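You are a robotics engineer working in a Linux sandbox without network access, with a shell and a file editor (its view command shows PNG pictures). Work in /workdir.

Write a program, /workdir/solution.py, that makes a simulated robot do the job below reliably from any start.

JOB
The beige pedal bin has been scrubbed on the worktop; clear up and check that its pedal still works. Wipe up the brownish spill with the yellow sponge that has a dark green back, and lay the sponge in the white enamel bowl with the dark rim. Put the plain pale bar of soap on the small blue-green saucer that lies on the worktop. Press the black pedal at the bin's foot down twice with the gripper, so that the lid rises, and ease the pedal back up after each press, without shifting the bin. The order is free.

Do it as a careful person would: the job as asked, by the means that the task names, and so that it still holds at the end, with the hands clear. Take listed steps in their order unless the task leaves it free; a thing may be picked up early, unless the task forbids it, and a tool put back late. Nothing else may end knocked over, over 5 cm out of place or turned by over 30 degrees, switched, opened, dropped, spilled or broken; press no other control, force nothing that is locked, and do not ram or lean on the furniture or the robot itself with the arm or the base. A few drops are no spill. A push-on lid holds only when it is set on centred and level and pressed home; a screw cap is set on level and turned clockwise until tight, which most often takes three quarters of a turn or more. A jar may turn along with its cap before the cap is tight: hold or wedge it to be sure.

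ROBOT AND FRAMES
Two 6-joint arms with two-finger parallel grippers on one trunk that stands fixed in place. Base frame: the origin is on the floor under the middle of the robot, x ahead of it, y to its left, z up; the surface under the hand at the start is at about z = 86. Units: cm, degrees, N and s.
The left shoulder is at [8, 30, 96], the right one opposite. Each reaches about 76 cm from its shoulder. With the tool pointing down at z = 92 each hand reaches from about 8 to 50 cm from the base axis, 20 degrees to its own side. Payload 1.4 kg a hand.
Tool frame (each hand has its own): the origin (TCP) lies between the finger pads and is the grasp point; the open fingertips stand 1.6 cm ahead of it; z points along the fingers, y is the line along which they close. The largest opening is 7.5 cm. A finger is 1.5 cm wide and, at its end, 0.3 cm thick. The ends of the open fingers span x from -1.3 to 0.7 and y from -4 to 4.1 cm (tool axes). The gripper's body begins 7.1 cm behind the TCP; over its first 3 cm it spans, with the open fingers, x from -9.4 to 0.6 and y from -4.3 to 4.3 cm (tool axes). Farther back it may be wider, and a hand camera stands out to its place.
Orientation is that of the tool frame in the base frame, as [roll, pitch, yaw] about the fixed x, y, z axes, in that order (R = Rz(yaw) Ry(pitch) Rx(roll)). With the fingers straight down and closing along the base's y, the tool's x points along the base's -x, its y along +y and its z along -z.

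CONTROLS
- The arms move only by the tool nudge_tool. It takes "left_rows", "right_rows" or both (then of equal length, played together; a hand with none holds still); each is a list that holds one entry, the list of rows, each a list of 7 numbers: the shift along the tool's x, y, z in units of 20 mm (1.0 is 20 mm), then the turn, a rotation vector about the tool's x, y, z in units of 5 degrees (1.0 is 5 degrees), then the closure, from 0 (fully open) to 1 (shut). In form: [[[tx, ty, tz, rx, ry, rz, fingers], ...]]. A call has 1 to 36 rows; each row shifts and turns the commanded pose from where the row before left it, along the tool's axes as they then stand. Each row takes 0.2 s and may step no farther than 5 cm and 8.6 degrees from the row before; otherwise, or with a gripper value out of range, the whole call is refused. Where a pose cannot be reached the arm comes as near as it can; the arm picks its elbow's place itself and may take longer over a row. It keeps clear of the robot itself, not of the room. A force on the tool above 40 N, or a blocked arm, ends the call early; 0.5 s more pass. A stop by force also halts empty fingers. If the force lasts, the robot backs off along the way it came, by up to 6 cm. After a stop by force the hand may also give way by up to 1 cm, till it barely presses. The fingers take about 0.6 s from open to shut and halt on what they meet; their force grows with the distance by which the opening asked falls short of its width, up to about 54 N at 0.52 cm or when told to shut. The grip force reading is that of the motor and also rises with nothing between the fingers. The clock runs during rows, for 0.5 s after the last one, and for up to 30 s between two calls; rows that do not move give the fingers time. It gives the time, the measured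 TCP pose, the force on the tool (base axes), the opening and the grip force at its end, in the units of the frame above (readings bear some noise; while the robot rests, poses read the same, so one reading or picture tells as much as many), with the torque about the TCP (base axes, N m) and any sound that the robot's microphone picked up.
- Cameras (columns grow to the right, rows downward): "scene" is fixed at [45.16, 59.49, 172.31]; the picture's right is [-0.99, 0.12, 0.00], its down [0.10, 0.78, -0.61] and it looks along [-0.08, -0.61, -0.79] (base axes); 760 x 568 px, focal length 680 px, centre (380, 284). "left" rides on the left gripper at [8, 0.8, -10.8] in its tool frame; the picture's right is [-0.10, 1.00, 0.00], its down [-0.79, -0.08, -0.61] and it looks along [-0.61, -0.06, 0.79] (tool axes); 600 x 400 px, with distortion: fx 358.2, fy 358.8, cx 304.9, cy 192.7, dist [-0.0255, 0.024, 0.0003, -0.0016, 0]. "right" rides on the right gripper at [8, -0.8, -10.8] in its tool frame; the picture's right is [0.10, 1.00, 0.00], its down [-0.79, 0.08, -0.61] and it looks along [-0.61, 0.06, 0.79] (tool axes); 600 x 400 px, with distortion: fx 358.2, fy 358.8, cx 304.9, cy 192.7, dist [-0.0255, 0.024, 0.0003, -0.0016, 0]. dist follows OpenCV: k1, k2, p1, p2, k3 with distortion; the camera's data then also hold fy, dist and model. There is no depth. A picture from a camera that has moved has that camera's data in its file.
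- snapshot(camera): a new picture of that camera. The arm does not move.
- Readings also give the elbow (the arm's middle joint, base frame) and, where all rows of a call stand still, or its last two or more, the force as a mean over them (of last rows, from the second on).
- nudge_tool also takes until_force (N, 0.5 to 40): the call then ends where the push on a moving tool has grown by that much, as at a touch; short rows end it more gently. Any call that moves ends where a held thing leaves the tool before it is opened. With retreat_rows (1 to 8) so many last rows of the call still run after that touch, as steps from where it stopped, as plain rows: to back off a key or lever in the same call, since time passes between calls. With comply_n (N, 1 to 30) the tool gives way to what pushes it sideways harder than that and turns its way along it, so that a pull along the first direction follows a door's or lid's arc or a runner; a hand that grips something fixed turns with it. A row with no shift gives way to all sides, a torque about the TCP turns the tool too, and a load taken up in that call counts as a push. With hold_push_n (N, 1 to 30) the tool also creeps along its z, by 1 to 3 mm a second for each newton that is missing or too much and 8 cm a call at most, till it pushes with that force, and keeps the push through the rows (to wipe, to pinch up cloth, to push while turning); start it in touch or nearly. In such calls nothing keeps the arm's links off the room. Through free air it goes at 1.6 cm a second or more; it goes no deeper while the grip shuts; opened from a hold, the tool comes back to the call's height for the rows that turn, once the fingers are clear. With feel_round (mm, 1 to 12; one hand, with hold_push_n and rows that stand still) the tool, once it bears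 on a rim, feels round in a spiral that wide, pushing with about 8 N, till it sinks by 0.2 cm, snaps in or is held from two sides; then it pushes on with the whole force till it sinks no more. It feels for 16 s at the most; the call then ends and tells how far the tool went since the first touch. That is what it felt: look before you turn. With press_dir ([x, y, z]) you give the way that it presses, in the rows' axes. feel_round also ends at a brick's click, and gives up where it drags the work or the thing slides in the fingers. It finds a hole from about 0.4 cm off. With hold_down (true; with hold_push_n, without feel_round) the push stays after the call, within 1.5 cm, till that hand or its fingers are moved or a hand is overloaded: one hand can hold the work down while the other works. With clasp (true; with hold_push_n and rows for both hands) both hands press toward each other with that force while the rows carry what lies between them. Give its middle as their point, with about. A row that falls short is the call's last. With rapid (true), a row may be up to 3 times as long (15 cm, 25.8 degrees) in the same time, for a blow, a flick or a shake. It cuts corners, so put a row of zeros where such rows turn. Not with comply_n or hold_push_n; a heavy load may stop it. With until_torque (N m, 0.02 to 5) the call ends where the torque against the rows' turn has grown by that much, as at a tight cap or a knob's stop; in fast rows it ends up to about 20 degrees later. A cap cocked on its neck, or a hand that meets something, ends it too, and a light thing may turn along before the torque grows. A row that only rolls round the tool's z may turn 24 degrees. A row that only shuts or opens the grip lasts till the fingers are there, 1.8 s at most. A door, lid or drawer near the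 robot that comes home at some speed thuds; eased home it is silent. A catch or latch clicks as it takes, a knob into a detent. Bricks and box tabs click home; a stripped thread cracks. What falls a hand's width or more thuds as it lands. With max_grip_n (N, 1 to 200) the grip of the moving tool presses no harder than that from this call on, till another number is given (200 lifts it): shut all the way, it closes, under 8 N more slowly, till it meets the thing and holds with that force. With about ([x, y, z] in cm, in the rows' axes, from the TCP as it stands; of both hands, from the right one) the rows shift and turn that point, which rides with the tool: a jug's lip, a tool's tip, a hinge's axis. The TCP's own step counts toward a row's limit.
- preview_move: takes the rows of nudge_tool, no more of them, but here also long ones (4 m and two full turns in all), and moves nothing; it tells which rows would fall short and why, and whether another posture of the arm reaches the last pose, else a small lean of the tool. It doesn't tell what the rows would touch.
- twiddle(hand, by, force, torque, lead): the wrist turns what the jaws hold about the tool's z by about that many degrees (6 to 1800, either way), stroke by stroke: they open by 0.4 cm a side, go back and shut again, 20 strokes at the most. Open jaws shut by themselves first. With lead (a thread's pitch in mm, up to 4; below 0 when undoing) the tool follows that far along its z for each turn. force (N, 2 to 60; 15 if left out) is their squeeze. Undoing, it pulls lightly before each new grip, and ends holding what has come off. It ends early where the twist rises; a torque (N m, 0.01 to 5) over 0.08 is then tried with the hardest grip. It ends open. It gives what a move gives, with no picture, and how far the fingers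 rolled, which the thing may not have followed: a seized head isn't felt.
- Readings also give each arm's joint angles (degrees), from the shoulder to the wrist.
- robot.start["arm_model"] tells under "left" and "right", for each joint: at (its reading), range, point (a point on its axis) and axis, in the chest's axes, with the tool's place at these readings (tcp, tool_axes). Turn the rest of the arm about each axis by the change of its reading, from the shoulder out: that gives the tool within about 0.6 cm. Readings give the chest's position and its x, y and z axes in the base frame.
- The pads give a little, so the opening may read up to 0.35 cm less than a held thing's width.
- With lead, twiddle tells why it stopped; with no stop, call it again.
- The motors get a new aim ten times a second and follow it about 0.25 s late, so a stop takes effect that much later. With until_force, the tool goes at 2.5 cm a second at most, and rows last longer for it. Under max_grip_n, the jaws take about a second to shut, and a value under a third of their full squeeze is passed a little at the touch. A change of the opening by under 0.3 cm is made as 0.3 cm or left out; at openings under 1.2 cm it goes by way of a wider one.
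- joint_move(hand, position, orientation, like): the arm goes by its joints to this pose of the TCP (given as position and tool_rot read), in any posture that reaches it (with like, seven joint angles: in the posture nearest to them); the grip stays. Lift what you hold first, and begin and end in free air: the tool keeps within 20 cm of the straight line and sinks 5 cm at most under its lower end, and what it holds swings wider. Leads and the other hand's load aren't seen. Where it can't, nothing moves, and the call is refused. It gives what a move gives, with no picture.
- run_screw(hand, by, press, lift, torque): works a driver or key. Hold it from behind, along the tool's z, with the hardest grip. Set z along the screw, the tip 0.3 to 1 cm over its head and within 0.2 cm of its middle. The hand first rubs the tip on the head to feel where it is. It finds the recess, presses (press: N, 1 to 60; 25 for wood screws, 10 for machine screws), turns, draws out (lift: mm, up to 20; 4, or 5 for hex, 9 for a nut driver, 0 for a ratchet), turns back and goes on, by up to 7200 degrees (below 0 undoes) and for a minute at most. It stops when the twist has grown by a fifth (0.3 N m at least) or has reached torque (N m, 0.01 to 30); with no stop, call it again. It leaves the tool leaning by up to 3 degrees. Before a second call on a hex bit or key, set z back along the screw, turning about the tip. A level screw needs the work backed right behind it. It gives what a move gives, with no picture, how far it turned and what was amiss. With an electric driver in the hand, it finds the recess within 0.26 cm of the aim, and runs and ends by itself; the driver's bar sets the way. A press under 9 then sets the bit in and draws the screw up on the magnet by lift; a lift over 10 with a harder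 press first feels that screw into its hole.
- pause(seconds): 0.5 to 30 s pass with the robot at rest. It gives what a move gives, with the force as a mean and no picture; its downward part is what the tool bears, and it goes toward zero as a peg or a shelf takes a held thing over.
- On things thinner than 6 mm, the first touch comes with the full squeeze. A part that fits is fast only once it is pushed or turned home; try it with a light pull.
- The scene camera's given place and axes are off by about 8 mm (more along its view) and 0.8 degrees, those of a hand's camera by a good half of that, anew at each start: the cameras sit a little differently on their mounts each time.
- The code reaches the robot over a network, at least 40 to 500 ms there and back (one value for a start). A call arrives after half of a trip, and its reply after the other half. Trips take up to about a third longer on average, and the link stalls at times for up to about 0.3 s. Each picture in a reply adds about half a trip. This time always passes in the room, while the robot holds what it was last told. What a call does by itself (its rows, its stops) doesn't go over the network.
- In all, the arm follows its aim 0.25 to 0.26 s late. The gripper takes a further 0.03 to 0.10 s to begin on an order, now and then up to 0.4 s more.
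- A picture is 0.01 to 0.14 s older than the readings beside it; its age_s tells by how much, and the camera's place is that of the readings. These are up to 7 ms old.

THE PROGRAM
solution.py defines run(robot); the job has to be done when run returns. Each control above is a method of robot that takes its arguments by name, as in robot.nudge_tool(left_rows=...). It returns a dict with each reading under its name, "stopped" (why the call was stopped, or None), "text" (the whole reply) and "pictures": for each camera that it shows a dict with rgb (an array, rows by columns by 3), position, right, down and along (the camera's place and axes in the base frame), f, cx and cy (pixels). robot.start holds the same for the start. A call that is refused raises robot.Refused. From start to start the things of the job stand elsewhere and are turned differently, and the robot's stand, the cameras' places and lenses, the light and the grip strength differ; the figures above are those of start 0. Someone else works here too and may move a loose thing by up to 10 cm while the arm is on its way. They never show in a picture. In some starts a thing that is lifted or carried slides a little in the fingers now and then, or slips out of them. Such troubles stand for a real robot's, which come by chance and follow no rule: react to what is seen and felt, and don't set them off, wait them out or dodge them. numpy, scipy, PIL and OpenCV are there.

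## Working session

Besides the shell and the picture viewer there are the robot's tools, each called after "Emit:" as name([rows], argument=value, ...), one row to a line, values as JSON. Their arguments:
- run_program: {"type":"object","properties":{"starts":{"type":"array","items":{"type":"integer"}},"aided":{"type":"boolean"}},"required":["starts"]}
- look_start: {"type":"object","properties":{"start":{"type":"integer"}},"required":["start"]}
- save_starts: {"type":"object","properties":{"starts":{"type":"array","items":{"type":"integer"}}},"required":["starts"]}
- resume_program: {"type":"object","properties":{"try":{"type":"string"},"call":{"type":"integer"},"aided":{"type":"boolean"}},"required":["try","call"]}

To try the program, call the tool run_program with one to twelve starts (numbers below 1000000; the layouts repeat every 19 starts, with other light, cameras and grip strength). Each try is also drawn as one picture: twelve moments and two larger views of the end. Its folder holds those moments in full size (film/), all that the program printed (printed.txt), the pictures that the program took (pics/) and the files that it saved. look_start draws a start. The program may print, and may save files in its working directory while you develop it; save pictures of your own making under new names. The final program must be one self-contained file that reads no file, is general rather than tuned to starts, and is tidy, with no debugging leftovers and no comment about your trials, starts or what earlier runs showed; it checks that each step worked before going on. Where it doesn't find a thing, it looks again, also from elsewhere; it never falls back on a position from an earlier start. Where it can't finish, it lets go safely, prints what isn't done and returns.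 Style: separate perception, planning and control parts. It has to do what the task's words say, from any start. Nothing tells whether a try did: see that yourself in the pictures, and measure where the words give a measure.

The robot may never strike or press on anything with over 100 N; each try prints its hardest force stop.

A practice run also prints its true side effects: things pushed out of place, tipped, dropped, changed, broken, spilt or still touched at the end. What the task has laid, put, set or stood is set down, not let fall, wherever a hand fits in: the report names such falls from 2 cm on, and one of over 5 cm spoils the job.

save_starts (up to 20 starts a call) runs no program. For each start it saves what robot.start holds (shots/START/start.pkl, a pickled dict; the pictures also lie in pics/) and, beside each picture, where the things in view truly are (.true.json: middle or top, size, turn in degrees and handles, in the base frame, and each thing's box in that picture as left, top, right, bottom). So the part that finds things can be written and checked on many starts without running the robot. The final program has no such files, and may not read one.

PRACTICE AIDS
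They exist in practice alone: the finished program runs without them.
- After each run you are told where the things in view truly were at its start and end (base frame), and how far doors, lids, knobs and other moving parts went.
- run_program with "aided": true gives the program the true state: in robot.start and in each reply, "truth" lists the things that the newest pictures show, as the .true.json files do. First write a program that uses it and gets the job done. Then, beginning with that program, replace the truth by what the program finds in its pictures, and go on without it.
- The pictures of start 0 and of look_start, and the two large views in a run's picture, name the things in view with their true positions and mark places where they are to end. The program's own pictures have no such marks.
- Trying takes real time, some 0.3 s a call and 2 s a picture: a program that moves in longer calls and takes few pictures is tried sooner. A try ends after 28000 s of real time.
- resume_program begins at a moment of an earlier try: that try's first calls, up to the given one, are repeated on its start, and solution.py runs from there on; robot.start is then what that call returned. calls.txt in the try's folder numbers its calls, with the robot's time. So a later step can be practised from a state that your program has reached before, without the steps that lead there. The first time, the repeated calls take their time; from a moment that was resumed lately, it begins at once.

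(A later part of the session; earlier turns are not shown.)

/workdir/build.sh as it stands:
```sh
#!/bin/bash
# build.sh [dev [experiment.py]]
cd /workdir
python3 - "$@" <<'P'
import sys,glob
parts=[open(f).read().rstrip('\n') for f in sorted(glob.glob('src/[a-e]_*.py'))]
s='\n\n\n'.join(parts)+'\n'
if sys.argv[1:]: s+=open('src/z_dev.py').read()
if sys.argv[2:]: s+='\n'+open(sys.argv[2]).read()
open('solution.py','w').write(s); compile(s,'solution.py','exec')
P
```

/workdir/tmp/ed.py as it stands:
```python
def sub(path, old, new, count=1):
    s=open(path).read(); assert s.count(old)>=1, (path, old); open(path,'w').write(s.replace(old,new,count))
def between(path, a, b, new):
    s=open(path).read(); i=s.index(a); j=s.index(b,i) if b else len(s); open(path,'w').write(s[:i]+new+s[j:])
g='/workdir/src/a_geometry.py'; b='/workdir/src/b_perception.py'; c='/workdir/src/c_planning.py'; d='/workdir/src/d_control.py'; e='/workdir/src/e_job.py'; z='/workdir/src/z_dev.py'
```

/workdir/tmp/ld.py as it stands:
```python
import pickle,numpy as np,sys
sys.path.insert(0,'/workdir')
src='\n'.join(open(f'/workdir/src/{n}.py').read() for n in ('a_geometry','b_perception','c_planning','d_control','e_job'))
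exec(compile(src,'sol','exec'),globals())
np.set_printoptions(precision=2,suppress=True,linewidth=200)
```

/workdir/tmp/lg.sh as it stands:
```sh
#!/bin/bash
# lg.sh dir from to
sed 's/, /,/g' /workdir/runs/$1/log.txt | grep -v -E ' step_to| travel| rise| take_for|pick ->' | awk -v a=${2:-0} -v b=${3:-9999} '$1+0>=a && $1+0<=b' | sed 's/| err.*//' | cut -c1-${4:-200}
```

```bash
cd /workdir; cat src/c_planning.py
```

```text
# =============================================================================
# Planning
# =============================================================================

JOINT_LOW = np.array([-140, -80, 22, -86, -86, -115])
JOINT_HIGH = np.array([165, 112, 170, 86, 86, 115])
NEUTRAL = from_rpy(0, 160, 0)           # the tool's turn, relative to the arm's swing, that routes are reckoned from
WALLS = {name: np.vstack([chain(a, b, 9) for a, b in zip(section, section[1:])]) for name, section in {
    "bowl": ((0, 0.7), (4.3, 0.8), (5.5, 1.0), (6.5, 1.9), (7.4, 3.2), (8.3, 5.4)),
    "saucer": ((0, 0.8), (5.0, 0.9), (6.3, 1.05))}.items()}     # radius and height along a section
CLUTTER_HEIGHT = 6.0
MOUNT_RADIUS, MOUNT_HEIGHT = 7.5, 18.0  # the foot of an arm, which its own hand keeps clear of
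INNER_RADIUS = 26.0                     # nearer to that foot a hand is not drawn in
GRIP_HEIGHT = {"soap": 2.4, "sponge": 2.4}      # of the TCP over a thing's foot
GRIP_OFFSETS = {"soap": (0, 1.2, 2.2, 2.8), "sponge": (0, 1.2, 2.2, 3.2)}
LOOK_RISE, AIM_RISE, PRESS_RISE = 7.0, 3.2, 3.0
SLIDE_ROOM = 2.0                        # kept free under a load, which may slide down in the fingers
PEDAL_TRAVEL = 2.7
LOW_STEP, HIGH_STEP = 1.0, 5.1          # from the prop up to the working fingertip, at the ends of a rock
WIPE_RUN_OUT = 3.5


def joint_slack(posture):
    """Degrees by which the joint nearest to its limit stays inside."""
    return float(np.minimum(posture.joints - JOINT_LOW, JOINT_HIGH - posture.joints).min())


def box_distance(points, pose, size):
    beyond = np.abs(pose.inverse.carry(points) - [0, 0, size[2] / 2]) - np.array(size) / 2
    return np.linalg.norm(np.maximum(beyond, 0), axis=1) + np.minimum(beyond.max(axis=1), 0)


def drum_distance(points, centre, radius, height):
    beyond = np.c_[np.hypot(*(points - centre)[:, :2].T) - radius, points[:, 2] - TOP - height]
    return np.linalg.norm(np.maximum(beyond, 0), axis=1) + np.minimum(beyond.max(axis=1), 0)


def distance_to(thing, pose, points):
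    if thing in WALLS:
        section = np.c_[np.hypot(*(points - pose.p)[:, :2].T), points[:, 2] - TOP]
        return np.linalg.norm(section[:, None] - WALLS[thing], axis=2).min(axis=1) - 0.15
    if thing == "bin":
        lid_tab = box_distance(points, pose @ Pose.flat([2, 0], 0, BIN_HEIGHT - 7), (6, 11, 10))
        return np.minimum(lid_tab, drum_distance(points, pose.carry([PEDAL_TO_BIN, 0, 0]), BIN_RADIUS + 0.3, BIN_HEIGHT + 25))
    return box_distance(points, pose, MODELS[thing].size)


def load_balls(thing, in_tool):
    """Balls along the lower edges of a held thing, in the tool frame."""
    length, width, _ = MODELS[thing].size
    points = grid(length - 1, width - 1, 0.5, 6)
    return carry_balls(in_tool, np.c_[points, np.full(len(points), 0.5)])


def backed(pose, rise):
    """A tool pose raised, and drawn back the more the fingers are tilted."""
    return pose.shifted(rise * (UP - 0.7 * pose.R[:, 2] * [1, 1, 0]))


class Space:
    """Where one hand, with what it holds, may go."""

    def __init__(self, world, hand, gap=7.5, load=None, ignored=()):
        self.belief, self.clutter, self.hand = world.belief, world.clutter_distance, hand
        self.balls = np.vstack([hand_balls(hand, gap)] + ([] if load is None else [load]))
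        self.own = len(hand_balls(hand, gap))
        things = {**self.belief.things, "bin": self.belief.pose("pedal")}
        self.things = {thing: pose for thing, pose in things.items() if pose and thing not in ignored}

    def slack(self, pose):
        return joint_slack(Posture(self.hand, self.belief.reading_for(self.hand, pose)))

    def clearance(self, pose, grounded=False):
        """The least distance to anything; a grounded load may touch the worktop."""
        balls = np.vstack([carry_balls(pose, self.balls), Posture(self.hand, pose).balls])
        points, distances = balls[:, :3], balls[:, 2] - TOP
        if grounded:
            distances[self.own:len(self.balls)] = np.inf
        distances[:self.own] = np.minimum(distances[:self.own], drum_distance(points[:self.own], arm_base(self.hand), MOUNT_RADIUS, MOUNT_HEIGHT))
        for thing, place in self.things.items():
            distances = np.minimum(distances, distance_to(thing, place, points))
        distances = np.minimum(distances, np.hypot(self.clutter[cells_of(points)], np.maximum(points[:, 2] - TOP - CLUTTER_HEIGHT, 0)))
        return float((distances - balls[:, 3]).min())

    def allows(self, poses, margin=0.4, slack=5.0):
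        return (all(self.slack(pose) >= slack for pose in poses)
                and all(self.clearance(pose, grounded=True) >= margin for pose in poses))

    def coordinates(self, pose):
        """Radius, swing, height and turn of a pose about the arm's own axis."""
        out = pose.p - arm_base(self.hand)
        swing = azimuth(out)
        return np.r_[np.hypot(*out[:2]), swing, pose.p[2], turn_vector(turn([0, 0, -swing]) @ pose.R @ NEUTRAL.T)]

    def pose_at(self, coordinates):
        radius, swing, height = coordinates[:3]
        point = arm_base(self.hand) * [1, 1, 0] + radius * heading(swing) + height * UP
        return Pose(point, turn([0, 0, swing]) @ turn(coordinates[3:]) @ NEUTRAL)

    def raised(self, coordinates, rise, inward):
        """A via point above and behind a pose, drawn in till the arm reaches it."""
        via = coordinates + [0, 0, rise, 0, 0, 0]
        via[0] = max(via[0] - inward, min(via[0], INNER_RADIUS))
        while self.slack(self.pose_at(via)) < 3 and via[0] > INNER_RADIUS:
            via[0] -= 1.0
        return via

    def over(self, pose, rise):
        """A pose above another one that the arm reaches."""
        coordinates = self.coordinates(pose)
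        return self.pose_at(self.raised(coordinates, rise, coordinates[0] - self.coordinates(backed(pose, rise))[0]))

    def unfolded(self, pose):
        """A pose taken out and up from the arm's foot, if it is cramped there."""
        lacking = max(INNER_RADIUS - self.coordinates(pose)[0], 0)
        return self.pose_at(self.coordinates(pose) + [lacking, 0, 0.55 * lacking, 0, 0, 0])

    def sweep(self, corners):
        """Poses about 2 cm apart along a line of coordinates."""
        line = [corners[0]]
        for a, b in zip(corners, corners[1:]):
            length = np.linalg.norm((b - a) * [1, np.radians(max(a[0], b[0])), 1, 0.3, 0.3, 0.3])
            line.extend(chain(a, b, int(length / 2) + 2)[1:])
        return [self.pose_at(coordinates) for coordinates in line]

    def routes(self, first, last):
        """Lines of coordinates from one pose to another, the lowest and shortest first."""
        yield [first, last]
        for rise, inward in ((0, 6), (2, 0), (4, 0), (0, 12), (3, 6), (6, 2), (4, 12), (0, 20), (9, 6), (6, 20), (12, 14)):
            height = max(first[2], last[2]) + rise
            near, far = (self.raised(end, height - end[2], inward) for end in (first, last))
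            yield from ([first, far, last], [first, near, last], [first, near, far, last])
        for radius, height in ((30, 97), (26, 103)):
            yield [first, *(np.r_[radius, end[1], height, 0, 0, 0] for end in (first, last)), last]

    def route(self, start, goal):
        """Poses that lead from start to goal clear of everything, or None."""
        ends = [(pose.p, self.clearance(pose) - 0.2) for pose in (start, goal)]
        least_slack = min(0.0, self.slack(start) - 1, self.slack(goal) - 1)

        def safe(pose, wanted):
            needed = min(wanted, *(room + 0.1 * np.linalg.norm(pose.p - point) for point, room in ends))
            return self.clearance(pose) >= needed and self.slack(pose) >= least_slack

        for wanted in (1.5 + SLIDE_ROOM, 2.0, 1.0) if len(self.balls) > self.own else (2.0, 1.0):
            for corners in self.routes(self.coordinates(start), self.coordinates(goal)):
                poses = self.sweep(corners)
                if all(safe(pose, wanted) for pose in poses[2::3] + poses[1::3] + poses[::3]):
                    return poses
        return None


@dataclass(frozen=True)
class Hold:
    """A way to hold a block across its width."""
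    thing: str
    hand: str
    tilt: float
    offset: float       # from the middle toward the near end

    @property
    def in_thing(self):
        return Pose.tool([-self.offset, 0, GRIP_HEIGHT[self.thing]], 0, self.tilt)

    @property
    def cost(self):
        return 0.02 * self.tilt + 0.3 * max(self.tilt - 48, 0) + 0.3 * self.offset ** 2


@dataclass(frozen=True)
class Grasp:
    """A hold from one end of a thing, perhaps leaning across it to gain reach."""
    hold: Hold
    bearing: float
    lean: float = 0.0

    def tool_at(self, pose):
        frame = Pose.flat(pose.p, self.bearing + wrap(pose.yaw - self.bearing, 180), pose.p[2])
        tool = frame @ self.hold.in_thing
        return tool.twisted(np.r_[0.05 * abs(self.lean) * UP, self.lean * frame.R[:, 0]])


@dataclass(frozen=True)
class Press:
    """A way to work the pedal with one open finger; the other one can be propped on the worktop."""
    hand: str
    bearing: float      # from the prop toward the working finger, in the pedal's frame
    lean: float         # about the line through both
    side: int           # which finger works

    @property
    def tips(self):
        """The lowest corners of the working finger and of the prop, in the tool frame."""
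        corner = -1.1 if self.lean * self.side > 0 else 0.5
        return np.array([[corner, 3.75 * self.side, 1.6], [corner, -4.05 * self.side, 1.6]])

    def tool_at(self, pedal, height=PEDAL_TOP, step=LOW_STEP):
        """With the working fingertip that high over the worktop, and the prop a step lower."""
        slope = np.degrees(np.arcsin(step / np.linalg.norm(self.tips[0] - self.tips[1])))
        axes = from_rpy(self.lean, -slope, self.bearing) @ from_rpy(180, 0, 90 * self.side)
        spot = np.array([-0.4, -1.8 * heading(self.bearing)[1], height])
        return Pose.flat(pedal.p, pedal.yaw) @ Pose(spot - axes @ self.tips[0], axes)


def rest_height(thing, target, short):
    """How high the foot of a level thing rests that lies short of a dish's middle."""
    length, width, _ = MODELS[thing].size
    return float(np.interp(np.hypot(length / 2 + short, width / 2) - 0.3, *WALLS[target].T)) + 0.1


def approach(thing, in_tool, resting, rim=0.0):
    """The tool poses, over a rim of that height and down, by which a held thing is lowered to rest."""
    down = resting @ in_tool.inverse
    lowest = carry_balls(down, load_balls(thing, in_tool))[:, 2].min() - 0.5
    return backed(down, max(TOP + rim + 1.6 - lowest, AIM_RISE)), down


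class Planner:
    """Chooses holds, places and strokes that the arms can reach without touching anything."""

    def __init__(self, world):
        self.world, self.belief = world, world.belief
        self.shunned = set()            # holds from which the camera didn't make the thing out

    def space(self, hand, **options):
        return Space(self.world, hand, **options)

    def holds(self, thing, offsets):
        holds = [Hold(thing, hand, tilt, offset) for hand, tilt, offset in product(SIDE, (10, 20, 28, 35, 40, 45, 49, 52), offsets)]
        return sorted(holds, key=lambda hold: hold.cost)

    def can_take(self, grasp, pose):
        tool = grasp.tool_at(pose)
        return self.space(grasp.hold.hand, ignored=[grasp.hold.thing]).allows([tool, backed(tool, AIM_RISE)])

    def grasp(self, hold, pose, leans=(0,)):
        """A way to take a thing that lies at a pose, or None."""
        straight = azimuth(pose.p - arm_base(hold.hand))
        bearing = straight + wrap(pose.yaw - straight, 180)
        options = (Grasp(hold, bearing + flip, lean) for lean, flip in product(leans, (0, 180)))
        return next((grasp for grasp in options if self.can_take(grasp, pose)), None)

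    def placing(self, hold, target, ease=0.0):
        """(cost, pose of the held thing) for laying it on the saucer or in the bowl, or None; ease narrows the margins."""
        thing, centre = hold.thing, self.belief.pose(target).p
        straight = azimuth(centre - arm_base(hold.hand))
        bare = self.space(hold.hand, gap=MODELS[thing].size[1] + 0.8, ignored=[thing])
        laden = self.space(hold.hand, load=load_balls(thing, hold.in_thing.inverse), ignored=[thing, target])
        options = []
        for short, nose_up, aside in product((0, 0.7, 1.4, 2.0), (-6, 0, 4, 8), (0, -15, 15, -30, 30)):
            rest = rest_height(thing, target, short) + MODELS[thing].size[0] / 2 * abs(np.radians(nose_up))
            pose = Pose.of([*(centre - short * heading(straight + aside))[:2], TOP + rest, 0, -nose_up, straight + aside])
            slack = joint_slack(Posture(hold.hand, pose @ hold.in_thing))
            if slack > -1 - 8 * ease:
                options.append((0.7 * short ** 2 + 0.02 * nose_up ** 2 + 0.01 * abs(aside) + 0.15 * max(20 - slack, 0), pose))
        for cost, pose in sorted(options, key=lambda option: option[0]):
            above, tool = approach(thing, hold.in_thing.inverse, pose, MODELS[target].size[2])
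            if (bare.clearance(tool) >= 0.3 - ease and bare.allows([above], 1.0 - ease, 1.0 - 8 * ease)
                    and laden.clearance(above) > 1.0 - ease):
                return cost, pose
        return None

    def strokes(self, hold, spill, ease=0.0):
        """(cost, poses of the sponge) that draw its face over all of a spill and back, or None; ease narrows the margins."""
        space = self.space(hold.hand, gap=6.0, load=load_balls("sponge", hold.in_thing.inverse), ignored=["sponge"])
        straight = azimuth(spill.mean(axis=0) - arm_base(hold.hand))
        for run_out, aside in product((WIPE_RUN_OUT, WIPE_RUN_OUT - 1.5), (0, -15, 15, -30, 30, -50, 50)):
            frame = Pose.flat(spill.mean(axis=0), straight + aside)
            local = frame.inverse.carry(spill)
            low, high = local.min(axis=0), local.max(axis=0)
            spread = max((high[0] - low[0]) / 2 - 3.0, 0.7)
            near, far = (low[0] + high[0]) / 2 - spread, (low[0] + high[0]) / 2 + spread
            right, left = low[1] - run_out, high[1] + run_out
            poses = [frame @ Pose.flat(corner, 0, 0) for corner in ((near, right), (near, left), (far, left), (far, right))]
            tools = [pose @ hold.in_thing for pose in poses]
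            between = [a.twisted(a.twist_to(b) / 2) for a, b in zip(tools, tools[1:] + tools[:1])]
            lifted = [tool.shifted(0.4 * UP) for tool in tools + between]
            if space.allows(lifted + [backed(tools[0], AIM_RISE)], margin=0.8 - ease, slack=8.0 - 8 * ease):
                return 0.01 * abs(aside) + WIPE_RUN_OUT - run_out + 0.08 * max(25 - min(map(space.slack, tools)), 0), poses
        return None

    def transfer(self, thing, use, offsets):
        """(grasp, None) if a grasp serves the use, else (grasp, pose to move the thing to first); or None."""
        plans = ((hold, use(hold)) for hold in self.holds(thing, offsets))
        useful = sorted(((hold.cost + plan[0] + 2 * (hold in self.shunned), hold) for hold, plan in plans if plan), key=lambda pair: pair[0])
        if not useful:
            return None
        pose = self.belief.pose(thing)
        cost, direct = next(((cost, grasp) for cost, hold in useful for grasp in [self.grasp(hold, pose)] if grasp), (np.inf, None))
        if cost < useful[0][0] + 2.5:
            return direct, None
        return self.regrip(pose, [hold for _, hold in useful[:4]]) or (direct and (direct, None))

    def for_laying(self, thing, target):
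        return self.transfer(thing, lambda hold: self.placing(hold, target), GRIP_OFFSETS[thing])

    def for_wiping(self, spill):
        return self.transfer("sponge", lambda hold: self.strokes(hold, spill), (0, 1.0))

    def regrip(self, pose, wanted):
        """A grasp, and a pose to set the thing down at so that one of the wanted holds can take it."""
        thing = wanted[0].thing
        for leans in ((0,), (5, -5), (10, -10), (16, -16)):
            grasps = list(filter(None, (self.grasp(hold, pose, leans) for hold in self.holds(thing, (0, 1.5, 2.5)))))[:10]
            for second, spot in product(wanted if grasps else (), self.world.free_spots(thing, pose.p)[:40]):
                for aside in (0, -25, 25):
                    lying = Pose.flat(spot, azimuth(spot - arm_base(second.hand)) + aside)
                    if self.grasp(second, lying):
                        for grasp in grasps:
                            down = self.grasp(grasp.hold, lying)
                            if down:
                                return grasp, down.tool_at(lying) @ grasp.hold.in_thing.inverse
        return None

    def pedal_press(self):
        """The press that bends the soft joints least and keeps clear of the bin, or None."""
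        pedal, options = self.belief.pose("pedal"), []
        for way in product(SIDE, range(-75, 76, 15), (-30, -24, -18, -12, 12, 18, 24, 30), (1, -1)):
            press = Press(*way)
            ends = ((press.tool_at(pedal), 16, press.tips[0]), (press.tool_at(pedal, HIGH_STEP, HIGH_STEP), 12, press.tips.mean(axis=0)))
            if all(joint_slack(Posture(press.hand, tool)) > 10 for tool, _, _ in ends):
                bends = [tool.twist_to(Posture(press.hand, tool).pressing(-force * UP, point)) for tool, force, point in ends]
                options.append((max(np.linalg.norm(bend * [2, 2, 2, 1, 1, 1]) for bend in bends), press))
        for margin, (_, press) in product((1.6, 1.0), sorted(options, key=lambda option: option[0])):
            heights = ((PEDAL_TOP + PRESS_RISE, LOW_STEP), (PEDAL_TOP, LOW_STEP), (LOW_STEP + 2, LOW_STEP), (HIGH_STEP + 2, HIGH_STEP))
            if self.space(press.hand, ignored=["pedal"]).allows([press.tool_at(pedal, *pair) for pair in heights], margin, 6.0):
                return press
        return None


def park_pose(hand):
    """Out of the way, beside the robot."""
    swing = 70 * SIDE[hand]
    return Pose.tool(arm_base(hand) + 25 * heading(swing) + 6 * UP, swing, 25)


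def survey_pose(hand, swing, distance=0.0):
    """High and near the robot, with the camera looking out over the worktop, or at a place that far away."""
    return Pose.tool(arm_base(hand) + np.clip(distance - 22, 27, 38) * heading(swing) + 11 * UP, swing, np.interp(distance, [45, 60], [18, 26]))
```

```bash
cd /workdir; cp solution.py tmp/final_037_check.py; cmp solution.py tmp/final_037.py && echo same; cp -r src tmp/src_v6; ./build.sh dev; cat runs/039_start215/printed.txt
```

```text
same
```

Emit:
run_program(starts=[215], aided=true)

```text
start 215: the program ran to its end; ended at 292 s after 186 calls; force stops 0; side effects: none; picture: runs/040_start215/film.png
truly, at the start (base frame, cm): sponge middle [39.3, -3.2, 87.6]; corn basin middle [64.9, -11.2, 88.8], turned -9.0 degrees; olive soap bar middle [46.0, 19.2, 87.7], turned 97.0 degrees; saucer middle [73.7, 18.5, 86.6], turned -150.0 degrees; pedal middle [50.0, 45.0, 89.9], turned to -0.0 degrees (shut 0.0, open 6.0); garlic middle [50.0, -25.0, 88.1], turned -90.0 degrees; odds drawer middle [50.5, -40.0, 70.8], slid to 0.0 (shut 0.0, open 35.1); pedal bin middle [65.0, 45.0, 103.2], turned -90.0 degrees; utensil drawer middle [50.4, 53.7, 70.8], slid to 0.0 (shut 0.0, open 35.1); towel drawer middle [50.5, 5.6, 70.9], slid to 0.0 (shut 0.0, open 35.1); amber glass coaster middle [78.0, -45.5, 87.2], turned -90.0 degrees; filter jug middle [73.0, -58.9, 98.3], turned -90.0 degrees; pedal bin lid middle [64.9, 45.0, 122.3], turned to -0.0 degrees (shut 0.0, open 94.0)
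truly, at the end (base frame, cm): sponge middle [64.5, -11.7, 88.6]; corn basin middle [64.9, -11.2, 88.8], turned -9.0 degrees; olive soap bar middle [73.2, 18.6, 88.8], turned 170.0 degrees; saucer middle [73.7, 18.5, 86.6], turned -149.0 degrees; pedal middle [50.0, 45.0, 89.9], turned to -0.0 degrees (shut 0.0, open 6.0)
truly, parts that move: pedal turns from 0 (shut) to 6 (open) degrees: -0 at the start, -0 to 6.5 on the way, -0 at the end; odds drawer slides from 0 (shut) to 351 (open) mm: 0 at the start, 0 to 0 on the way, 0 at the end; utensil drawer slides from 0 (shut) to 351 (open) mm: 0 at the start, 0 to 0 on the way, 0 at the end; towel drawer slides from 0 (shut) to 351 (open) mm: 0 at the start, 0 to 0 on the way, 0 at the end; pedal bin lid turns from 0 (shut) to 94 (open) degrees: -0 at the start, -0 to 30.2 on the way, 30.2 at the end
cpu 13 heard ['click', 'click', 'thud'] [" 58.3 TROUBLE the soap isn't seen to sit well in the fingers"]
```

```bash
cd /workdir; tmp/lg.sh 040_start215 50 75 190; echo ....; tmp/lg.sh 040_start215 190 300 190
```

```text
 50.2   #25 l n2 [45.63,22.06,92.17] lag [0.24,0.27,0.58] [0.8,-0.9,0.2] f [0.2,-0.6,1.3] gap 7.5 0.0 
 50.2 #26 look left ['soap','sponge'] soap[45.9,19.5,86.0,98.1] sponge[39.7,-3.1,86.0,29.1] 
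 51.3   #27 l n1 [45.16,21.9,91.47] lag [0.19,0.31,0.4] [0.5,-0.8,0.3] f [1.2,1.3,1.7] gap 7.5 0.1 
 51.3 #28 look left ['soap','sponge'] soap[45.9,19.5,86.0,98.1] sponge[39.7,-3.1,86.0,29.1] 
 51.3 line_up -> True
 51.3 pick left Grasp(hold=Hold(thing='soap',hand='left',tilt=49,offset=1.2),bearing=-81.86973801474629,lean=0)
 52.8   #29 l n3 [45.32,20.79,90.02] lag [0.18,0.14,0.46] [-0.0,-0.3,-0.1] f [-2.1,0.7,1.5] gap 7.5 0.1 
 54.1   #30 l n3 [45.59,20.07,88.78] lag [0.31,0.04,0.78] [-0.4,-0.8,-0.1] f [-0.3,1.8,2.2] gap 7.5 0.1 
 56.1   #31 l n3 [45.57,19.97,88.61] lag [0.29,-0.06,0.61] [-0.4,-0.7,-0.1] f [0.9,0.6,2.0] gap 5.48 30.6 
 58.3   #32 l n8 [44.25,20.17,92.76] lag [-0.38,-0.03,-1.04] [0.1,2.0,0.2] f [1.3,-0.1,-3.2] gap 5.48 30.2 
 58.3 locate_load slide 0.0 False
 58.3 #33 look left ['bowl'] bowl[65.4,-10.5,86.0,-1.1] 
 58.3 TROUBLE the soap isn't seen to sit well in the fingers
 58.3 recover
 59.4   #34 joint_move left [44.25,20.17,92.76] [44.14,20.32,92.48] 0,-0.02,95.99] chest axes: [[1.0,0.0,0.0],[0.0,1.0,0.0],[0.0,0.0,1.0]]
 59.4 set_down left [45.9,19.8,85.8]b-82t180
 59.4 bring left [45.9,19.8,85.8]b-82t180
 60.5   #35 l n2 [44.57,21.96,93.23] lag [-0.35,0.05,-0.47] [0.8,0.9,0.2] f [-6.4,-1.8,-3.2] gap 5.48 30.3 
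 60.5 locate_load slide 0.0 True
 60.5 #36 look left ['bowl','soap'] bowl[65.4,-10.5,86.0,-1.0] soap[45.9,19.5,86.0,98.1] 
 60.5 lower left [45.9,19.8,85.8]b-82t180
 62.0   #37 l n3 [45.1,21.93,91.71] lag [-0.13,0.07,0.03] [0.8,0.0,-0.0] f [-0.5,0.5,0.4] gap 5.48 30.1 
 63.2   #38 l n3 [45.54,21.19,89.65] lag [0.02,0.44,-0.0] [1.2,-0.0,0.0] f [-0.3,1.6,-0.1] gap 5.48 30.9 
 64.0   #39 l n1 [45.46,21.18,89.08] lag [-0.06,0.43,-0.07] [1.3,0.1,0.1] f [0.0,0.3,-0.5] gap 5.48 30.2 
 64.9   #40 l n1 [45.58,21.16,88.72] lag [0.06,0.41,0.07] [1.1,-0.0,0.0] f [-1.0,-0.6,0.7] gap 5.48 30.0 
 65.7   #41 l n1 [45.68,21.02,88.65] lag [0.16,0.27,0.5] [0.8,-0.4,0.0] f [2.6,2.1,2.6] gap 5.48 31.0 
 66.5   #42 l n1 [45.71,20.98,88.6] lag [0.19,0.23,0.95] [0.5,-0.5,0.0] f [-0.3,0.6,4.5] gap 5.48 30.6 
 66.5 let_go left
 67.9   #43 l n3 [45.79,20.94,88.36] lag [0.27,0.19,0.71] [0.5,-0.8,0.3] f [-0.9,0.4,1.4] gap 7.48 0.1 
 70.5   #44 l n10 [44.4,21.13,94.77] lag [-0.19,-0.07,-0.58] [0.1,1.1,0.0] f [3.5,0.3,-1.6] gap 7.48 0.0 
 70.5 #45 look left ['bowl','soap','sponge'] bowl[65.4,-10.6,86.0,-1.1] soap[46.1,20.7,86.0,-81.4] sponge[39.7,-3.1,86.0,29.1] 
 71.6   #46 joint_move right [14.46,-52.81,101.46] [14.43,-52.77,101.41] 0,-0.02,95.99] chest axes: [[1.0,0.0,0.0],[0.0,1.0,0.0],[0.0,0.0,1.0]]
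 71.6 put_soap_on_saucer
 71.6 find soap saucer
 71.6 lay soap saucer
 71.6 line_up left Grasp(hold=Hold(thing='soap',hand='left',tilt=49,offset=0),bearing=-81.42570670528525,lean=0)
 73.2   #47 l n1 [44.34,20.51,94.92] lag [-0.3,0.01,-0.64] [-0.3,1.0,-0.1] f [4.8,2.8,-0.9] gap 7.48 0.0 
 73.2 #48 look left ['bowl','soap','sponge'] bowl[65.4,-10.5,86.0,-1.1] soap[46.1,20.7,86.0,-81.5] sponge[39.7,-3.1,86.0,29.1] 
 74.9   #49 l n4 [45.44,22.33,93.75] lag [-0.33,-0.07,0.14] [-0.1,0.3,-0.1] f [-0.4,-0.1,0.0] gap 7.48 0.1 
....
193.6   #132 r n18 [14.11,-53.02,101.69] lag [0.2,-0.16,0.04] [-0.3,0.2,0.1] f [0.7,-1.7,1.9] gap 7.5 0.1 
196.6   #133 l n12 [45.76,43.2,94.96] lag [-0.31,0.05,0.27] [0.5,0.1,0.1] f [-4.0,-2.8,-0.9] gap 7.5 0.0 
196.6 #134 look left ['pedal'] pedal[49.3,45.8,86.0,1.5] 
196.6 press_once left .
197.9   #135 l n2 [46.15,43.54,94.29] lag [-0.19,-0.05,0.46] [0.2,-0.0,0.1] f [-2.9,-2.2,-0.2] gap 7.5 0.1 
198.9   #136 l n2 [46.24,43.64,93.15] lag [0.01,-0.05,0.5] [0.2,-0.5,0.1] f [2.1,0.9,1.7] gap 7.5 0.0 
199.9   #137 l n2 [46.13,43.62,92.43] lag [0.1,-0.06,0.62] [0.2,-0.8,0.2] f [0.5,0.0,1.7] gap 7.5 0.1 
200.7   #138 l n1 [46.12,43.57,92.13] lag [0.09,-0.11,0.62] [0.1,-0.6,0.1] f [-2.8,-3.2,1.7] gap 7.5 0.0 
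201.5   #139 l n1 [46.12,43.61,91.83] lag [0.09,-0.07,0.62] [0.2,-0.8,0.2] f [-0.3,0.4,2.4] gap 7.5 0.0 
202.4   #140 l n1 [46.15,43.67,91.7] lag [0.12,-0.01,0.79] [0.2,-0.8,0.1] f [0.0,0.5,2.6] gap 7.5 0.0 
203.3   #141 l n1 [46.16,43.66,91.69] lag [0.13,-0.02,1.08] [0.0,-1.0,0.2] f [2.5,2.8,4.0] gap 7.48 0.1 
203.3 #142 look scene ['bowl','saucer'] bowl[65.2,-9.9,86.0,-1.4] saucer[73.2,19.8,86.0,1.7] 
205.3   #143 l n5 [46.05,43.72,91.4] lag [2.0,-0.14,3.87] [-1.1,-8.2,-0.3] f [2.2,3.4,11.6] gap 7.5 0.0 
206.1   #144 l n1 [46.03,43.68,91.36] lag [2.38,-0.21,4.38] [-1.3,-9.4,-0.2] f [-2.3,-1.5,10.6] gap 7.5 0.1 
206.9   #145 l n1 [46.0,43.71,91.32] lag [2.76,-0.2,4.88] [-1.6,-10.7,-0.1] f [-2.5,-0.6,13.4] gap 7.5 0.0 
207.7   #146 l n1 [46.0,43.7,91.25] lag [3.18,-0.23,5.33] [-1.9,-12.2,-0.2] f [1.7,1.8,15.6] gap 7.5 0.1 
208.5   #147 l n1 [45.99,43.7,91.01] lag [3.21,-0.2,5.58] [-1.9,-12.3,-0.1] f [-0.3,1.3,15.0] gap 7.5 0.1 
209.4   #148 l n1 [45.96,43.69,90.69] lag [3.61,-0.23,5.77] [-2.1,-13.5,-0.1] f [-2.4,-0.4,15.3] gap 7.5 0.1 
210.2   #149 l n1 [45.97,43.72,90.27] lag [3.66,-0.17,5.84] [-2.3,-13.4,-0.0] f [-0.8,-0.3,14.4] gap 7.5 0.1 
211.0   #150 l n1 [45.96,43.7,89.67] lag [3.69,-0.16,5.73] [-2.3,-13.4,-0.0] f [-0.5,0.1,14.5] gap 7.5 0.1 
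211.8   #151 l n1 [45.98,43.76,88.63] lag [3.75,-0.07,5.17] [-2.4,-13.1,0.1] f [0.4,0.6,12.2] gap 7.5 0.1 ['heard: click']
212.7   #152 l n1 [46.01,43.72,88.51] lag [3.81,-0.08,5.54] [-2.5,-13.1,-0.0] f [0.7,1.2,14.6] gap 7.5 0.0 
212.7 #153 look scene ['bowl','saucer'] bowl[65.2,-9.9,86.0,-1.5] saucer[73.2,19.8,86.0,1.6] 
214.2   #154 l n3 [46.16,43.8,88.46] lag [2.12,-0.59,5.22] [-4.0,-9.0,-0.2] f [-3.0,0.1,14.0] gap 7.48 0.0 
222.0   #155 l n36 [45.38,43.74,89.22] lag [3.21,0.57,5.52] [-1.3,-11.5,-0.1] f [-0.6,2.1,16.1] gap 7.5 0.4 
229.9   #156 l n36 [45.23,43.66,89.6] lag [3.42,0.88,5.96] [-0.2,-12.5,-0.6] f [-2.6,3.2,14.7] gap 7.5 0.3 
237.5   #157 l n35 [44.93,43.63,89.88] lag [3.14,1.13,6.32] [-0.1,-11.9,0.0] f [-4.1,3.4,18.1] gap 7.42 0.0 
240.1   #158 l n9 [45.89,43.08,90.47] lag [0.06,-0.36,1.07] [-0.3,-0.5,0.1] f [-0.4,2.4,3.8] gap 7.5 0.1 
242.7   #159 l n10 [45.99,43.42,95.26] lag [-0.06,-0.25,0.55] [0.1,-0.5,0.2] f [-4.9,-4.0,-1.0] gap 7.5 0.0 
242.7 lid_moved => True
242.7 #160 look left ['pedal'] pedal[49.3,45.7,86.0,1.5] 
242.7 press_once left .
244.0   #161 l n2 [46.17,43.65,94.42] lag [0.1,-0.25,0.86] [0.1,-0.8,0.4] f [-2.4,-1.7,1.0] gap 7.5 0.1 
245.0   #162 l n2 [45.99,43.64,93.18] lag [0.06,-0.26,0.92] [0.1,-0.8,0.4] f [-2.8,-3.7,0.7] gap 7.5 0.1 
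246.0   #163 l n2 [46.07,43.75,92.34] lag [0.11,-0.15,0.95] [0.2,-0.8,0.3] f [1.2,0.5,2.4] gap 7.5 0.0 
246.8   #164 l n1 [46.0,43.61,91.96] lag [0.04,-0.29,0.87] [0.1,-0.7,0.3] f [0.6,-0.7,1.8] gap 7.5 0.1 
247.6   #165 l n1 [46.11,43.68,91.72] lag [0.15,-0.22,0.93] [0.2,-0.8,0.3] f [-0.1,0.3,2.8] gap 7.5 0.1 
248.4   #166 l n1 [46.12,43.69,91.7] lag [0.16,-0.21,1.21] [0.3,-0.8,0.3] f [-0.9,0.5,3.6] gap 7.5 0.1 
249.2   #167 l n1 [46.13,43.69,91.67] lag [0.17,-0.21,1.48] [0.2,-0.9,0.3] f [-0.3,0.9,5.2] gap 7.48 0.1 
249.2 #168 look scene ['bowl','saucer'] bowl[65.2,-9.9,86.0,-1.4] saucer[73.2,19.8,86.0,1.7] 
251.2   #169 l n5 [45.98,43.77,91.38] lag [2.0,-0.3,4.26] [-1.1,-8.3,-0.1] f [-0.1,2.0,11.8] gap 7.5 0.1 
252.0   #170 l n1 [45.95,43.76,91.33] lag [2.37,-0.34,4.75] [-1.3,-9.6,-0.0] f [-1.4,1.3,12.5] gap 7.5 0.2 
252.8   #171 l n1 [45.91,43.77,91.28] lag [2.74,-0.35,5.23] [-1.6,-10.8,0.0] f [-2.4,-0.8,13.8] gap 7.5 0.0 
253.6   #172 l n1 [45.96,43.77,91.21] lag [2.82,-0.32,5.65] [-1.6,-10.9,-0.0] f [-0.6,0.5,15.1] gap 7.5 0.1 
254.6   #173 l n1 [45.9,43.77,90.87] lag [3.19,-0.34,5.83] [-2.0,-12.2,0.2] f [-4.4,-2.5,13.6] gap 7.5 0.0 
255.4   #174 l n1 [45.88,43.78,90.55] lag [3.6,-0.34,6.02] [-2.4,-13.3,0.2] f [-1.4,0.5,15.9] gap 7.5 0.0 
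256.2   #175 l n1 [45.88,43.76,90.05] lag [3.64,-0.33,6.01] [-2.5,-13.1,0.3] f [-0.5,0.6,14.1] gap 7.5 0.0 
257.0   #176 l n1 [45.89,43.77,89.26] lag [3.69,-0.29,5.71] [-2.7,-12.9,0.3] f [-1.3,0.0,13.5] gap 7.5 0.0 ['heard: click']
257.8   #177 l n1 [45.95,43.79,88.51] lag [3.78,-0.24,5.44] [-2.7,-12.8,0.3] f [1.0,1.8,14.0] gap 7.5 0.1 
258.6   #178 l n1 [45.97,43.8,88.47] lag [3.84,-0.2,5.89] [-2.6,-13.0,0.2] f [1.1,2.4,16.6] gap 7.5 0.1 
258.6 #179 look scene ['bowl','saucer'] bowl[65.2,-9.9,86.0,-1.4] saucer[73.2,19.8,86.0,1.6] 
260.2   #180 l n3 [46.12,43.87,88.43] lag [2.15,-0.72,5.59] [-3.3,-8.7,-0.3] f [-2.0,1.4,15.4] gap 7.48 0.0 
268.1   #181 l n36 [45.32,43.8,89.19] lag [3.22,0.43,5.88] [-1.1,-11.1,0.1] f [-2.0,3.6,16.9] gap 7.5 0.2 
275.9   #182 l n36 [45.12,43.73,89.6] lag [3.38,0.75,6.34] [0.1,-12.7,-0.2] f [-3.0,4.5,17.7] gap 7.5 0.2 
283.6   #183 l n35 [44.87,43.7,89.86] lag [3.15,1.0,6.67] [-0.2,-11.8,0.2] f [-6.5,5.3,19.9] gap 7.42 0.1 ['heard: thud']
286.0   #184 l n9 [45.77,43.11,90.45] lag [0.0,-0.54,1.48] [-0.4,-0.7,0.0] f [-4.4,-0.4,5.4] gap 7.5 0.0 
288.8   #185 l n11 [46.09,43.05,95.47] lag [0.06,-0.62,0.76] [-0.1,-0.7,0.2] f [-6.0,-3.3,-1.8] gap 7.5 0.0 
288.8 lid_moved => True
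291.9   #186 l n12 [15.64,53.19,102.74] lag [0.36,-0.58,0.5] [-0.1,-0.3,-0.2] f [1.7,-1.0,-1.1] gap 7.5 0.1 
291.9 stand_clear
```

```bash
cd /workdir; ls runs/039_start215/pics | tr '\n' ' '; echo; ls runs/039_start215/film
```

```text
000_left.json 000_left.png 000_right.json 000_right.png 000_scene.json 000_scene.png 009_scene.json 009_scene.png 012_left.json 012_left.png 014_left.json 014_left.png 016_left.json 016_left.png 020_right.json 020_right.png 023_right.json 023_right.png 025_right.json 025_right.png 030_left.json 030_left.png 033_left.json 033_left.png 035_left.json 035_left.png 042_left.json 042_left.png 045_left.json 045_left.png 056_left.json 056_left.png 059_left.json 059_left.png 063_left.json 063_left.png 069_left.json 069_left.png 070_scene.json 070_scene.png 072_left.json 072_left.png 073_scene.json 073_scene.png 086_left.json 086_left.png 088_left.json 088_left.png 091_left.json 091_left.png 094_left.json 094_left.png 096_left.json 096_left.png 102_left.json 102_left.png 105_left.json 105_left.png 125_left.json 125_left.png 127_left.json 127_left.png 131_right.json 131_right.png 135_right.json 135_right.png 140_right.json 140_right.png 141_scene.json 141_scene.png 143_right.json 143_right.png 144_scene.json 144_scene.png 153_right.json 153_right.png 155_right.json 155_right.png 159_left.json 159_left.png 166_scene.json 166_scene.png 177_scene.json 177_scene.png 188_left.json 188_left.png 191_left.json 191_left.png 199_scene.json 199_scene.png 210_scene.json 210_scene.png 218_left.json 218_left.png 227_scene.json 227_scene.png 238_scene.json 238_scene.png 
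00_0s.png
01_18s.png
02_48s.png
03_64s.png
04_84s.png
05_107s.png
06_135s.png
07_171s.png
08_203s.png
09_244s.png
10_295s.png
11_342s.png
```

```bash
cd /workdir; cat > solution.py <<'E'
def run(robot):
    print(robot.start["text"]); print(robot.start.get("stopped"))
    robot.snapshot(camera="left"); robot.snapshot(camera="scene")
E
```

```text
(no output)
```

Emit:
resume_program(try="039_start215", call=157)

```text
start 215: the program ran to its end; ended at 240 s after 2 calls; force stops 1, the hardest at 40 N; side effects: none; picture: runs/041_start215/film.png
truly, at the start (base frame, cm): sponge middle [39.3, -3.2, 87.6]; corn basin middle [64.9, -11.2, 88.8], turned -9.0 degrees; olive soap bar middle [46.0, 19.2, 87.7], turned 97.0 degrees; saucer middle [73.7, 18.5, 86.6], turned -150.0 degrees; pedal middle [50.0, 45.0, 89.9], turned to -0.0 degrees (shut 0.0, open 6.0); garlic middle [50.0, -25.0, 88.1], turned -90.0 degrees; odds drawer middle [50.5, -40.0, 70.8], slid to 0.0 (shut 0.0, open 35.1); pedal bin middle [65.0, 45.0, 103.2], turned -90.0 degrees; utensil drawer middle [50.4, 53.7, 70.8], slid to 0.0 (shut 0.0, open 35.1); towel drawer middle [50.5, 5.6, 70.9], slid to 0.0 (shut 0.0, open 35.1); amber glass coaster middle [78.0, -45.5, 87.2], turned -90.0 degrees; filter jug middle [73.0, -58.9, 98.3], turned -90.0 degrees; pedal bin lid middle [64.9, 45.0, 122.3], turned to -0.0 degrees (shut 0.0, open 94.0)
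truly, at the end (base frame, cm): sponge middle [64.5, -11.8, 88.7]; corn basin middle [64.9, -11.2, 88.8], turned -9.0 degrees; olive soap bar middle [73.4, 18.4, 88.8], turned 169.0 degrees; saucer middle [73.7, 18.5, 86.6], turned -149.0 degrees; pedal middle [50.0, 45.0, 89.9], turned to -0.0 degrees (shut 0.0, open 6.0); pedal bin middle [65.0, 45.0, 103.2], turned -90.0 degrees; utensil drawer middle [50.4, 53.7, 70.8], slid to 0.0 (shut 0.0, open 35.1); pedal bin lid middle [64.9, 45.0, 122.3], turned to -0.0 degrees (shut 0.0, open 94.0); towel drawer middle [50.5, 5.6, 70.9], slid to 0.0 (shut 0.0, open 35.1)
truly, parts that move: pedal turns from 0 (shut) to 6 (open) degrees: -0 at the start, -0 to 6.5 on the way, -0 at the end; odds drawer slides from 0 (shut) to 351 (open) mm: 0 at the start, 0 to 0 on the way, 0 at the end; utensil drawer slides from 0 (shut) to 351 (open) mm: 0 at the start, 0 to 0 on the way, 0 at the end; towel drawer slides from 0 (shut) to 351 (open) mm: 0 at the start, 0 to 0 on the way, 0 at the end; pedal bin lid turns from 0 (shut) to 94 (open) degrees: -0 at the start, -0 to 26.2 on the way, -0 at the end
time: 239.6
left_position: [45.25, 43.33, 90.45]
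left_tool_rot: [-138.0, -20.0, -87.3]
left_ft_force: [-0.5, 0.6, -0.2]
left_ft_torque: [-0.04, 0.02, 0.02]
left_finger_gap: 7.5
left_gripper_force: 0.1
left_joint angles: [-37.3, 18.2, 0.0, 119.6, 11.9, 53.9, 73.2]
left_elbow: [14.2, 36.21, 121.08]
right_position: [13.97, -52.9, 101.57]
right_tool_rot: [178.1, 22.3, 109.1]
right_ft_force: [-0.8, 0.2, 0.1]
right_ft_torque: [-0.04, 0.01, -0.04]
right_finger_gap: 7.48
right_gripper_force: 0.0
right_joint angles: [-72.2, -16.9, 0.0, 111.0, 63.6, 87.6, -1.2]
right_elbow: [4.31, -24.59, 121.31]
left joints allow a turn about the tool's z of: [200.0, -40.0]
chest position: [-0.0, -0.02, 95.99]
chest axes: [[1.0, 0.0, 0.0], [0.0, 1.0, 0.0], [0.0, 0.0, 1.0]]
stops so far: 1, the hardest at 40 N
stopped in row 9 (left hand): the force on the tool passed its limit at 40 N (the readings are from after the stop); the commanded pose is now the measured one
stopped in row 9 (left hand): the force on the tool passed its limit at 40 N (the readings are from after the stop); the commanded pose is now the measured one
```

```bash
cd /workdir; ./build.sh; ls -lt tmp | head -20; for f in tmp/mk_ease.py tmp/e37.py tmp/t_thud2.py; do echo "== $f"; cat $f; done; ls runs | awk -F_ '{print $1}' | uniq -c | tail -14 | tr '\n' ' '
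```

```text
total 18280
drwxr-xr-x 2 agent agent    4096 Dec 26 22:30 src_v6
-rw-r--r-- 1 agent agent   88883 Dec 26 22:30 final_037_check.py
-rw-r--r-- 1 agent agent 1095624 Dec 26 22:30 v1.png
-rw-r--r-- 1 agent agent 1095624 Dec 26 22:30 v.png
-rw-r--r-- 1 agent agent    2497 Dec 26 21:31 x_sweep.py
-rw-r--r-- 1 agent agent     600 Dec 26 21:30 t_thud2.py
-rw-r--r-- 1 agent agent    1768 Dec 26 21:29 t_var.py
-rw-r--r-- 1 agent agent    1215 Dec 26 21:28 t_thud.py
-rw-r--r-- 1 agent agent   88883 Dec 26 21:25 final_037.py
-rw-r--r-- 1 agent agent     981 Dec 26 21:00 o0.txt
-rw-r--r-- 1 agent agent     977 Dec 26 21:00 o1.txt
drwxr-xr-x 2 agent agent    4096 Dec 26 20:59 src_v5
-rw-r--r-- 1 agent agent     780 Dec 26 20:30 e37.py
-rw-r--r-- 1 agent agent    1851 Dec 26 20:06 x_exp.py
-rw-r--r-- 1 agent agent    1170 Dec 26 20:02 t_d6.py
-rw-r--r-- 1 agent agent     570 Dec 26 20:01 t_d5.py
-rw-r--r-- 1 agent agent    1167 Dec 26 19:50 t_bowl.py
-rw-r--r-- 1 agent agent     614 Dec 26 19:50 e36.py
-rw-r--r-- 1 agent agent    1121 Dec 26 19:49 t_d4.py
== tmp/mk_ease.py
import sys
exec(open('tmp/aims.py').read())
run,n0,cfg=sys.argv[1],int(sys.argv[2]),sys.argv[3]
rec,A=aims(run)
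open('tmp/x_ease.py','w').write(f'''
def experiment(self):
    arm=self.arms['left']; arm.closure=1.0
    first=arm.aim=Pose.of({A[n0]['left'].values.tolist()}); Treadle.LEEWAY=20; top=arm.reading.p
    def heard(n): return [r['heard'] for _,_,r in _REC[n:] if r.get('heard')]
    def pulses(t,shut,delta,joint):
        o=[]; F=0.0; t.bear(F+4,t.sunk-0.5); least=t.sunk; idle=0
        for k in range(120):
            left=least-shut; drop=np.interp(left,[0.45,1.6],[.25,0.6]); b=1.5+3*drop
            d=least-0.4; m=len(_REC)
            arm.send([t.aim_at(F,d)]*2+[t.aim_at(F+b,d)],leeway=20); adv=max(least-t.sunk,0); least-=adv
            F+=6*adv-drop
            if least-shut<0.5: break
        o.append('%.1f:%.0f'%(F,100*(t.sunk-shut))); t.bear(F+delta,least-0.4); base=arm.aim; P=Posture('left',base)
        def lifted(x):
            if joint is None: return base.shifted(x*UP)
            piv,ax=P.pivots[joint],P.axes[joint]; Q=Posture('left',arm.reading); lever=np.cross(Q.axes[joint],Q.tool.p-Q.pivots[joint])[2]
            return Pose(piv,turn(np.degrees(x/lever)*ax))@base.shifted(-piv)
        for k in range(22):
            m=len(_REC); arm.send([lifted(0.1*k+x) for x in np.linspace(.01,.1,10)],leeway=20); o.append('%.0f%s'%(100*(t.sunk-shut),'T' if heard(m) else ''))
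        return ' '.join(o)
    for c in {cfg}:
        t=Treadle(arm); t.top=top; t.first_aim=first; t.bear(0,-1.5); t.bear(0,-.5); t.bear(0,0); t.bear(9,0); shut=t.sunk
        ok=t.press(); m=len(_REC); s0=t.sunk; o=pulses(t,shut,*c); t.bear(0,0); _log('XX',c,ok,heard(m),o)
''')
== tmp/e37.py
exec(open('tmp/ed.py').read())
sub(e,"        self.unsettled = set()          # things that were taken up and haven't been set down by hand since\n","")
sub(e,"        self.unsettled.add(thing)\n","")
sub(e,"            self.unsettled.discard(thing)\n","")
between(e,"    def wants_laying_anew(","    def recover(","")
sub(e,' or self.wants_laying_anew("soap", "saucer")','')
sub(e,' or self.wants_laying_anew("sponge", "bowl")','')
sub(d,'''            self.follow([self.aim.shifted(-step * UP)], GENTLE)
            if self.lag > free''','''            height = self.reading.p[2]
            self.follow([self.aim.shifted(-step * UP)], GENTLE)
            if height - self.reading.p[2] > 0.8 * step:
                free = max(free, self.lag)
            if self.lag > free''')
== tmp/t_thud2.py
exec(open('/workdir/tmp/ld.py').read())
import glob
for d in sorted(glob.glob('runs/036_*')):
    rec=pickle.load(open(d+'/rec.pkl','rb')); line=''
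    for i,(n,k,r) in enumerate(rec):
        if n=='nudge_tool' and 'left_rows' in k and i>100 and (len(k['left_rows'][0])>=35 and r['left_position'][2]<92):
            T={t['name']:t for t in r.get('truth',[])}
            P=Pose.of([*r['left_position'],*r['left_tool_rot']])
            line+=' | %.2f %s %s%s'%(7.8*abs(P.R[2,1]),T.get('pedal',{}).get('now'),T.get('pedal bin lid',{}).get('now'),'T' if r.get('heard') else '')
    print(d[5:],line)
      4 028      12 029      12 030      12 031      12 032       1 033      12 034      12 035      12 036      12 037       6 038      12 039       1 040       1 041 
```

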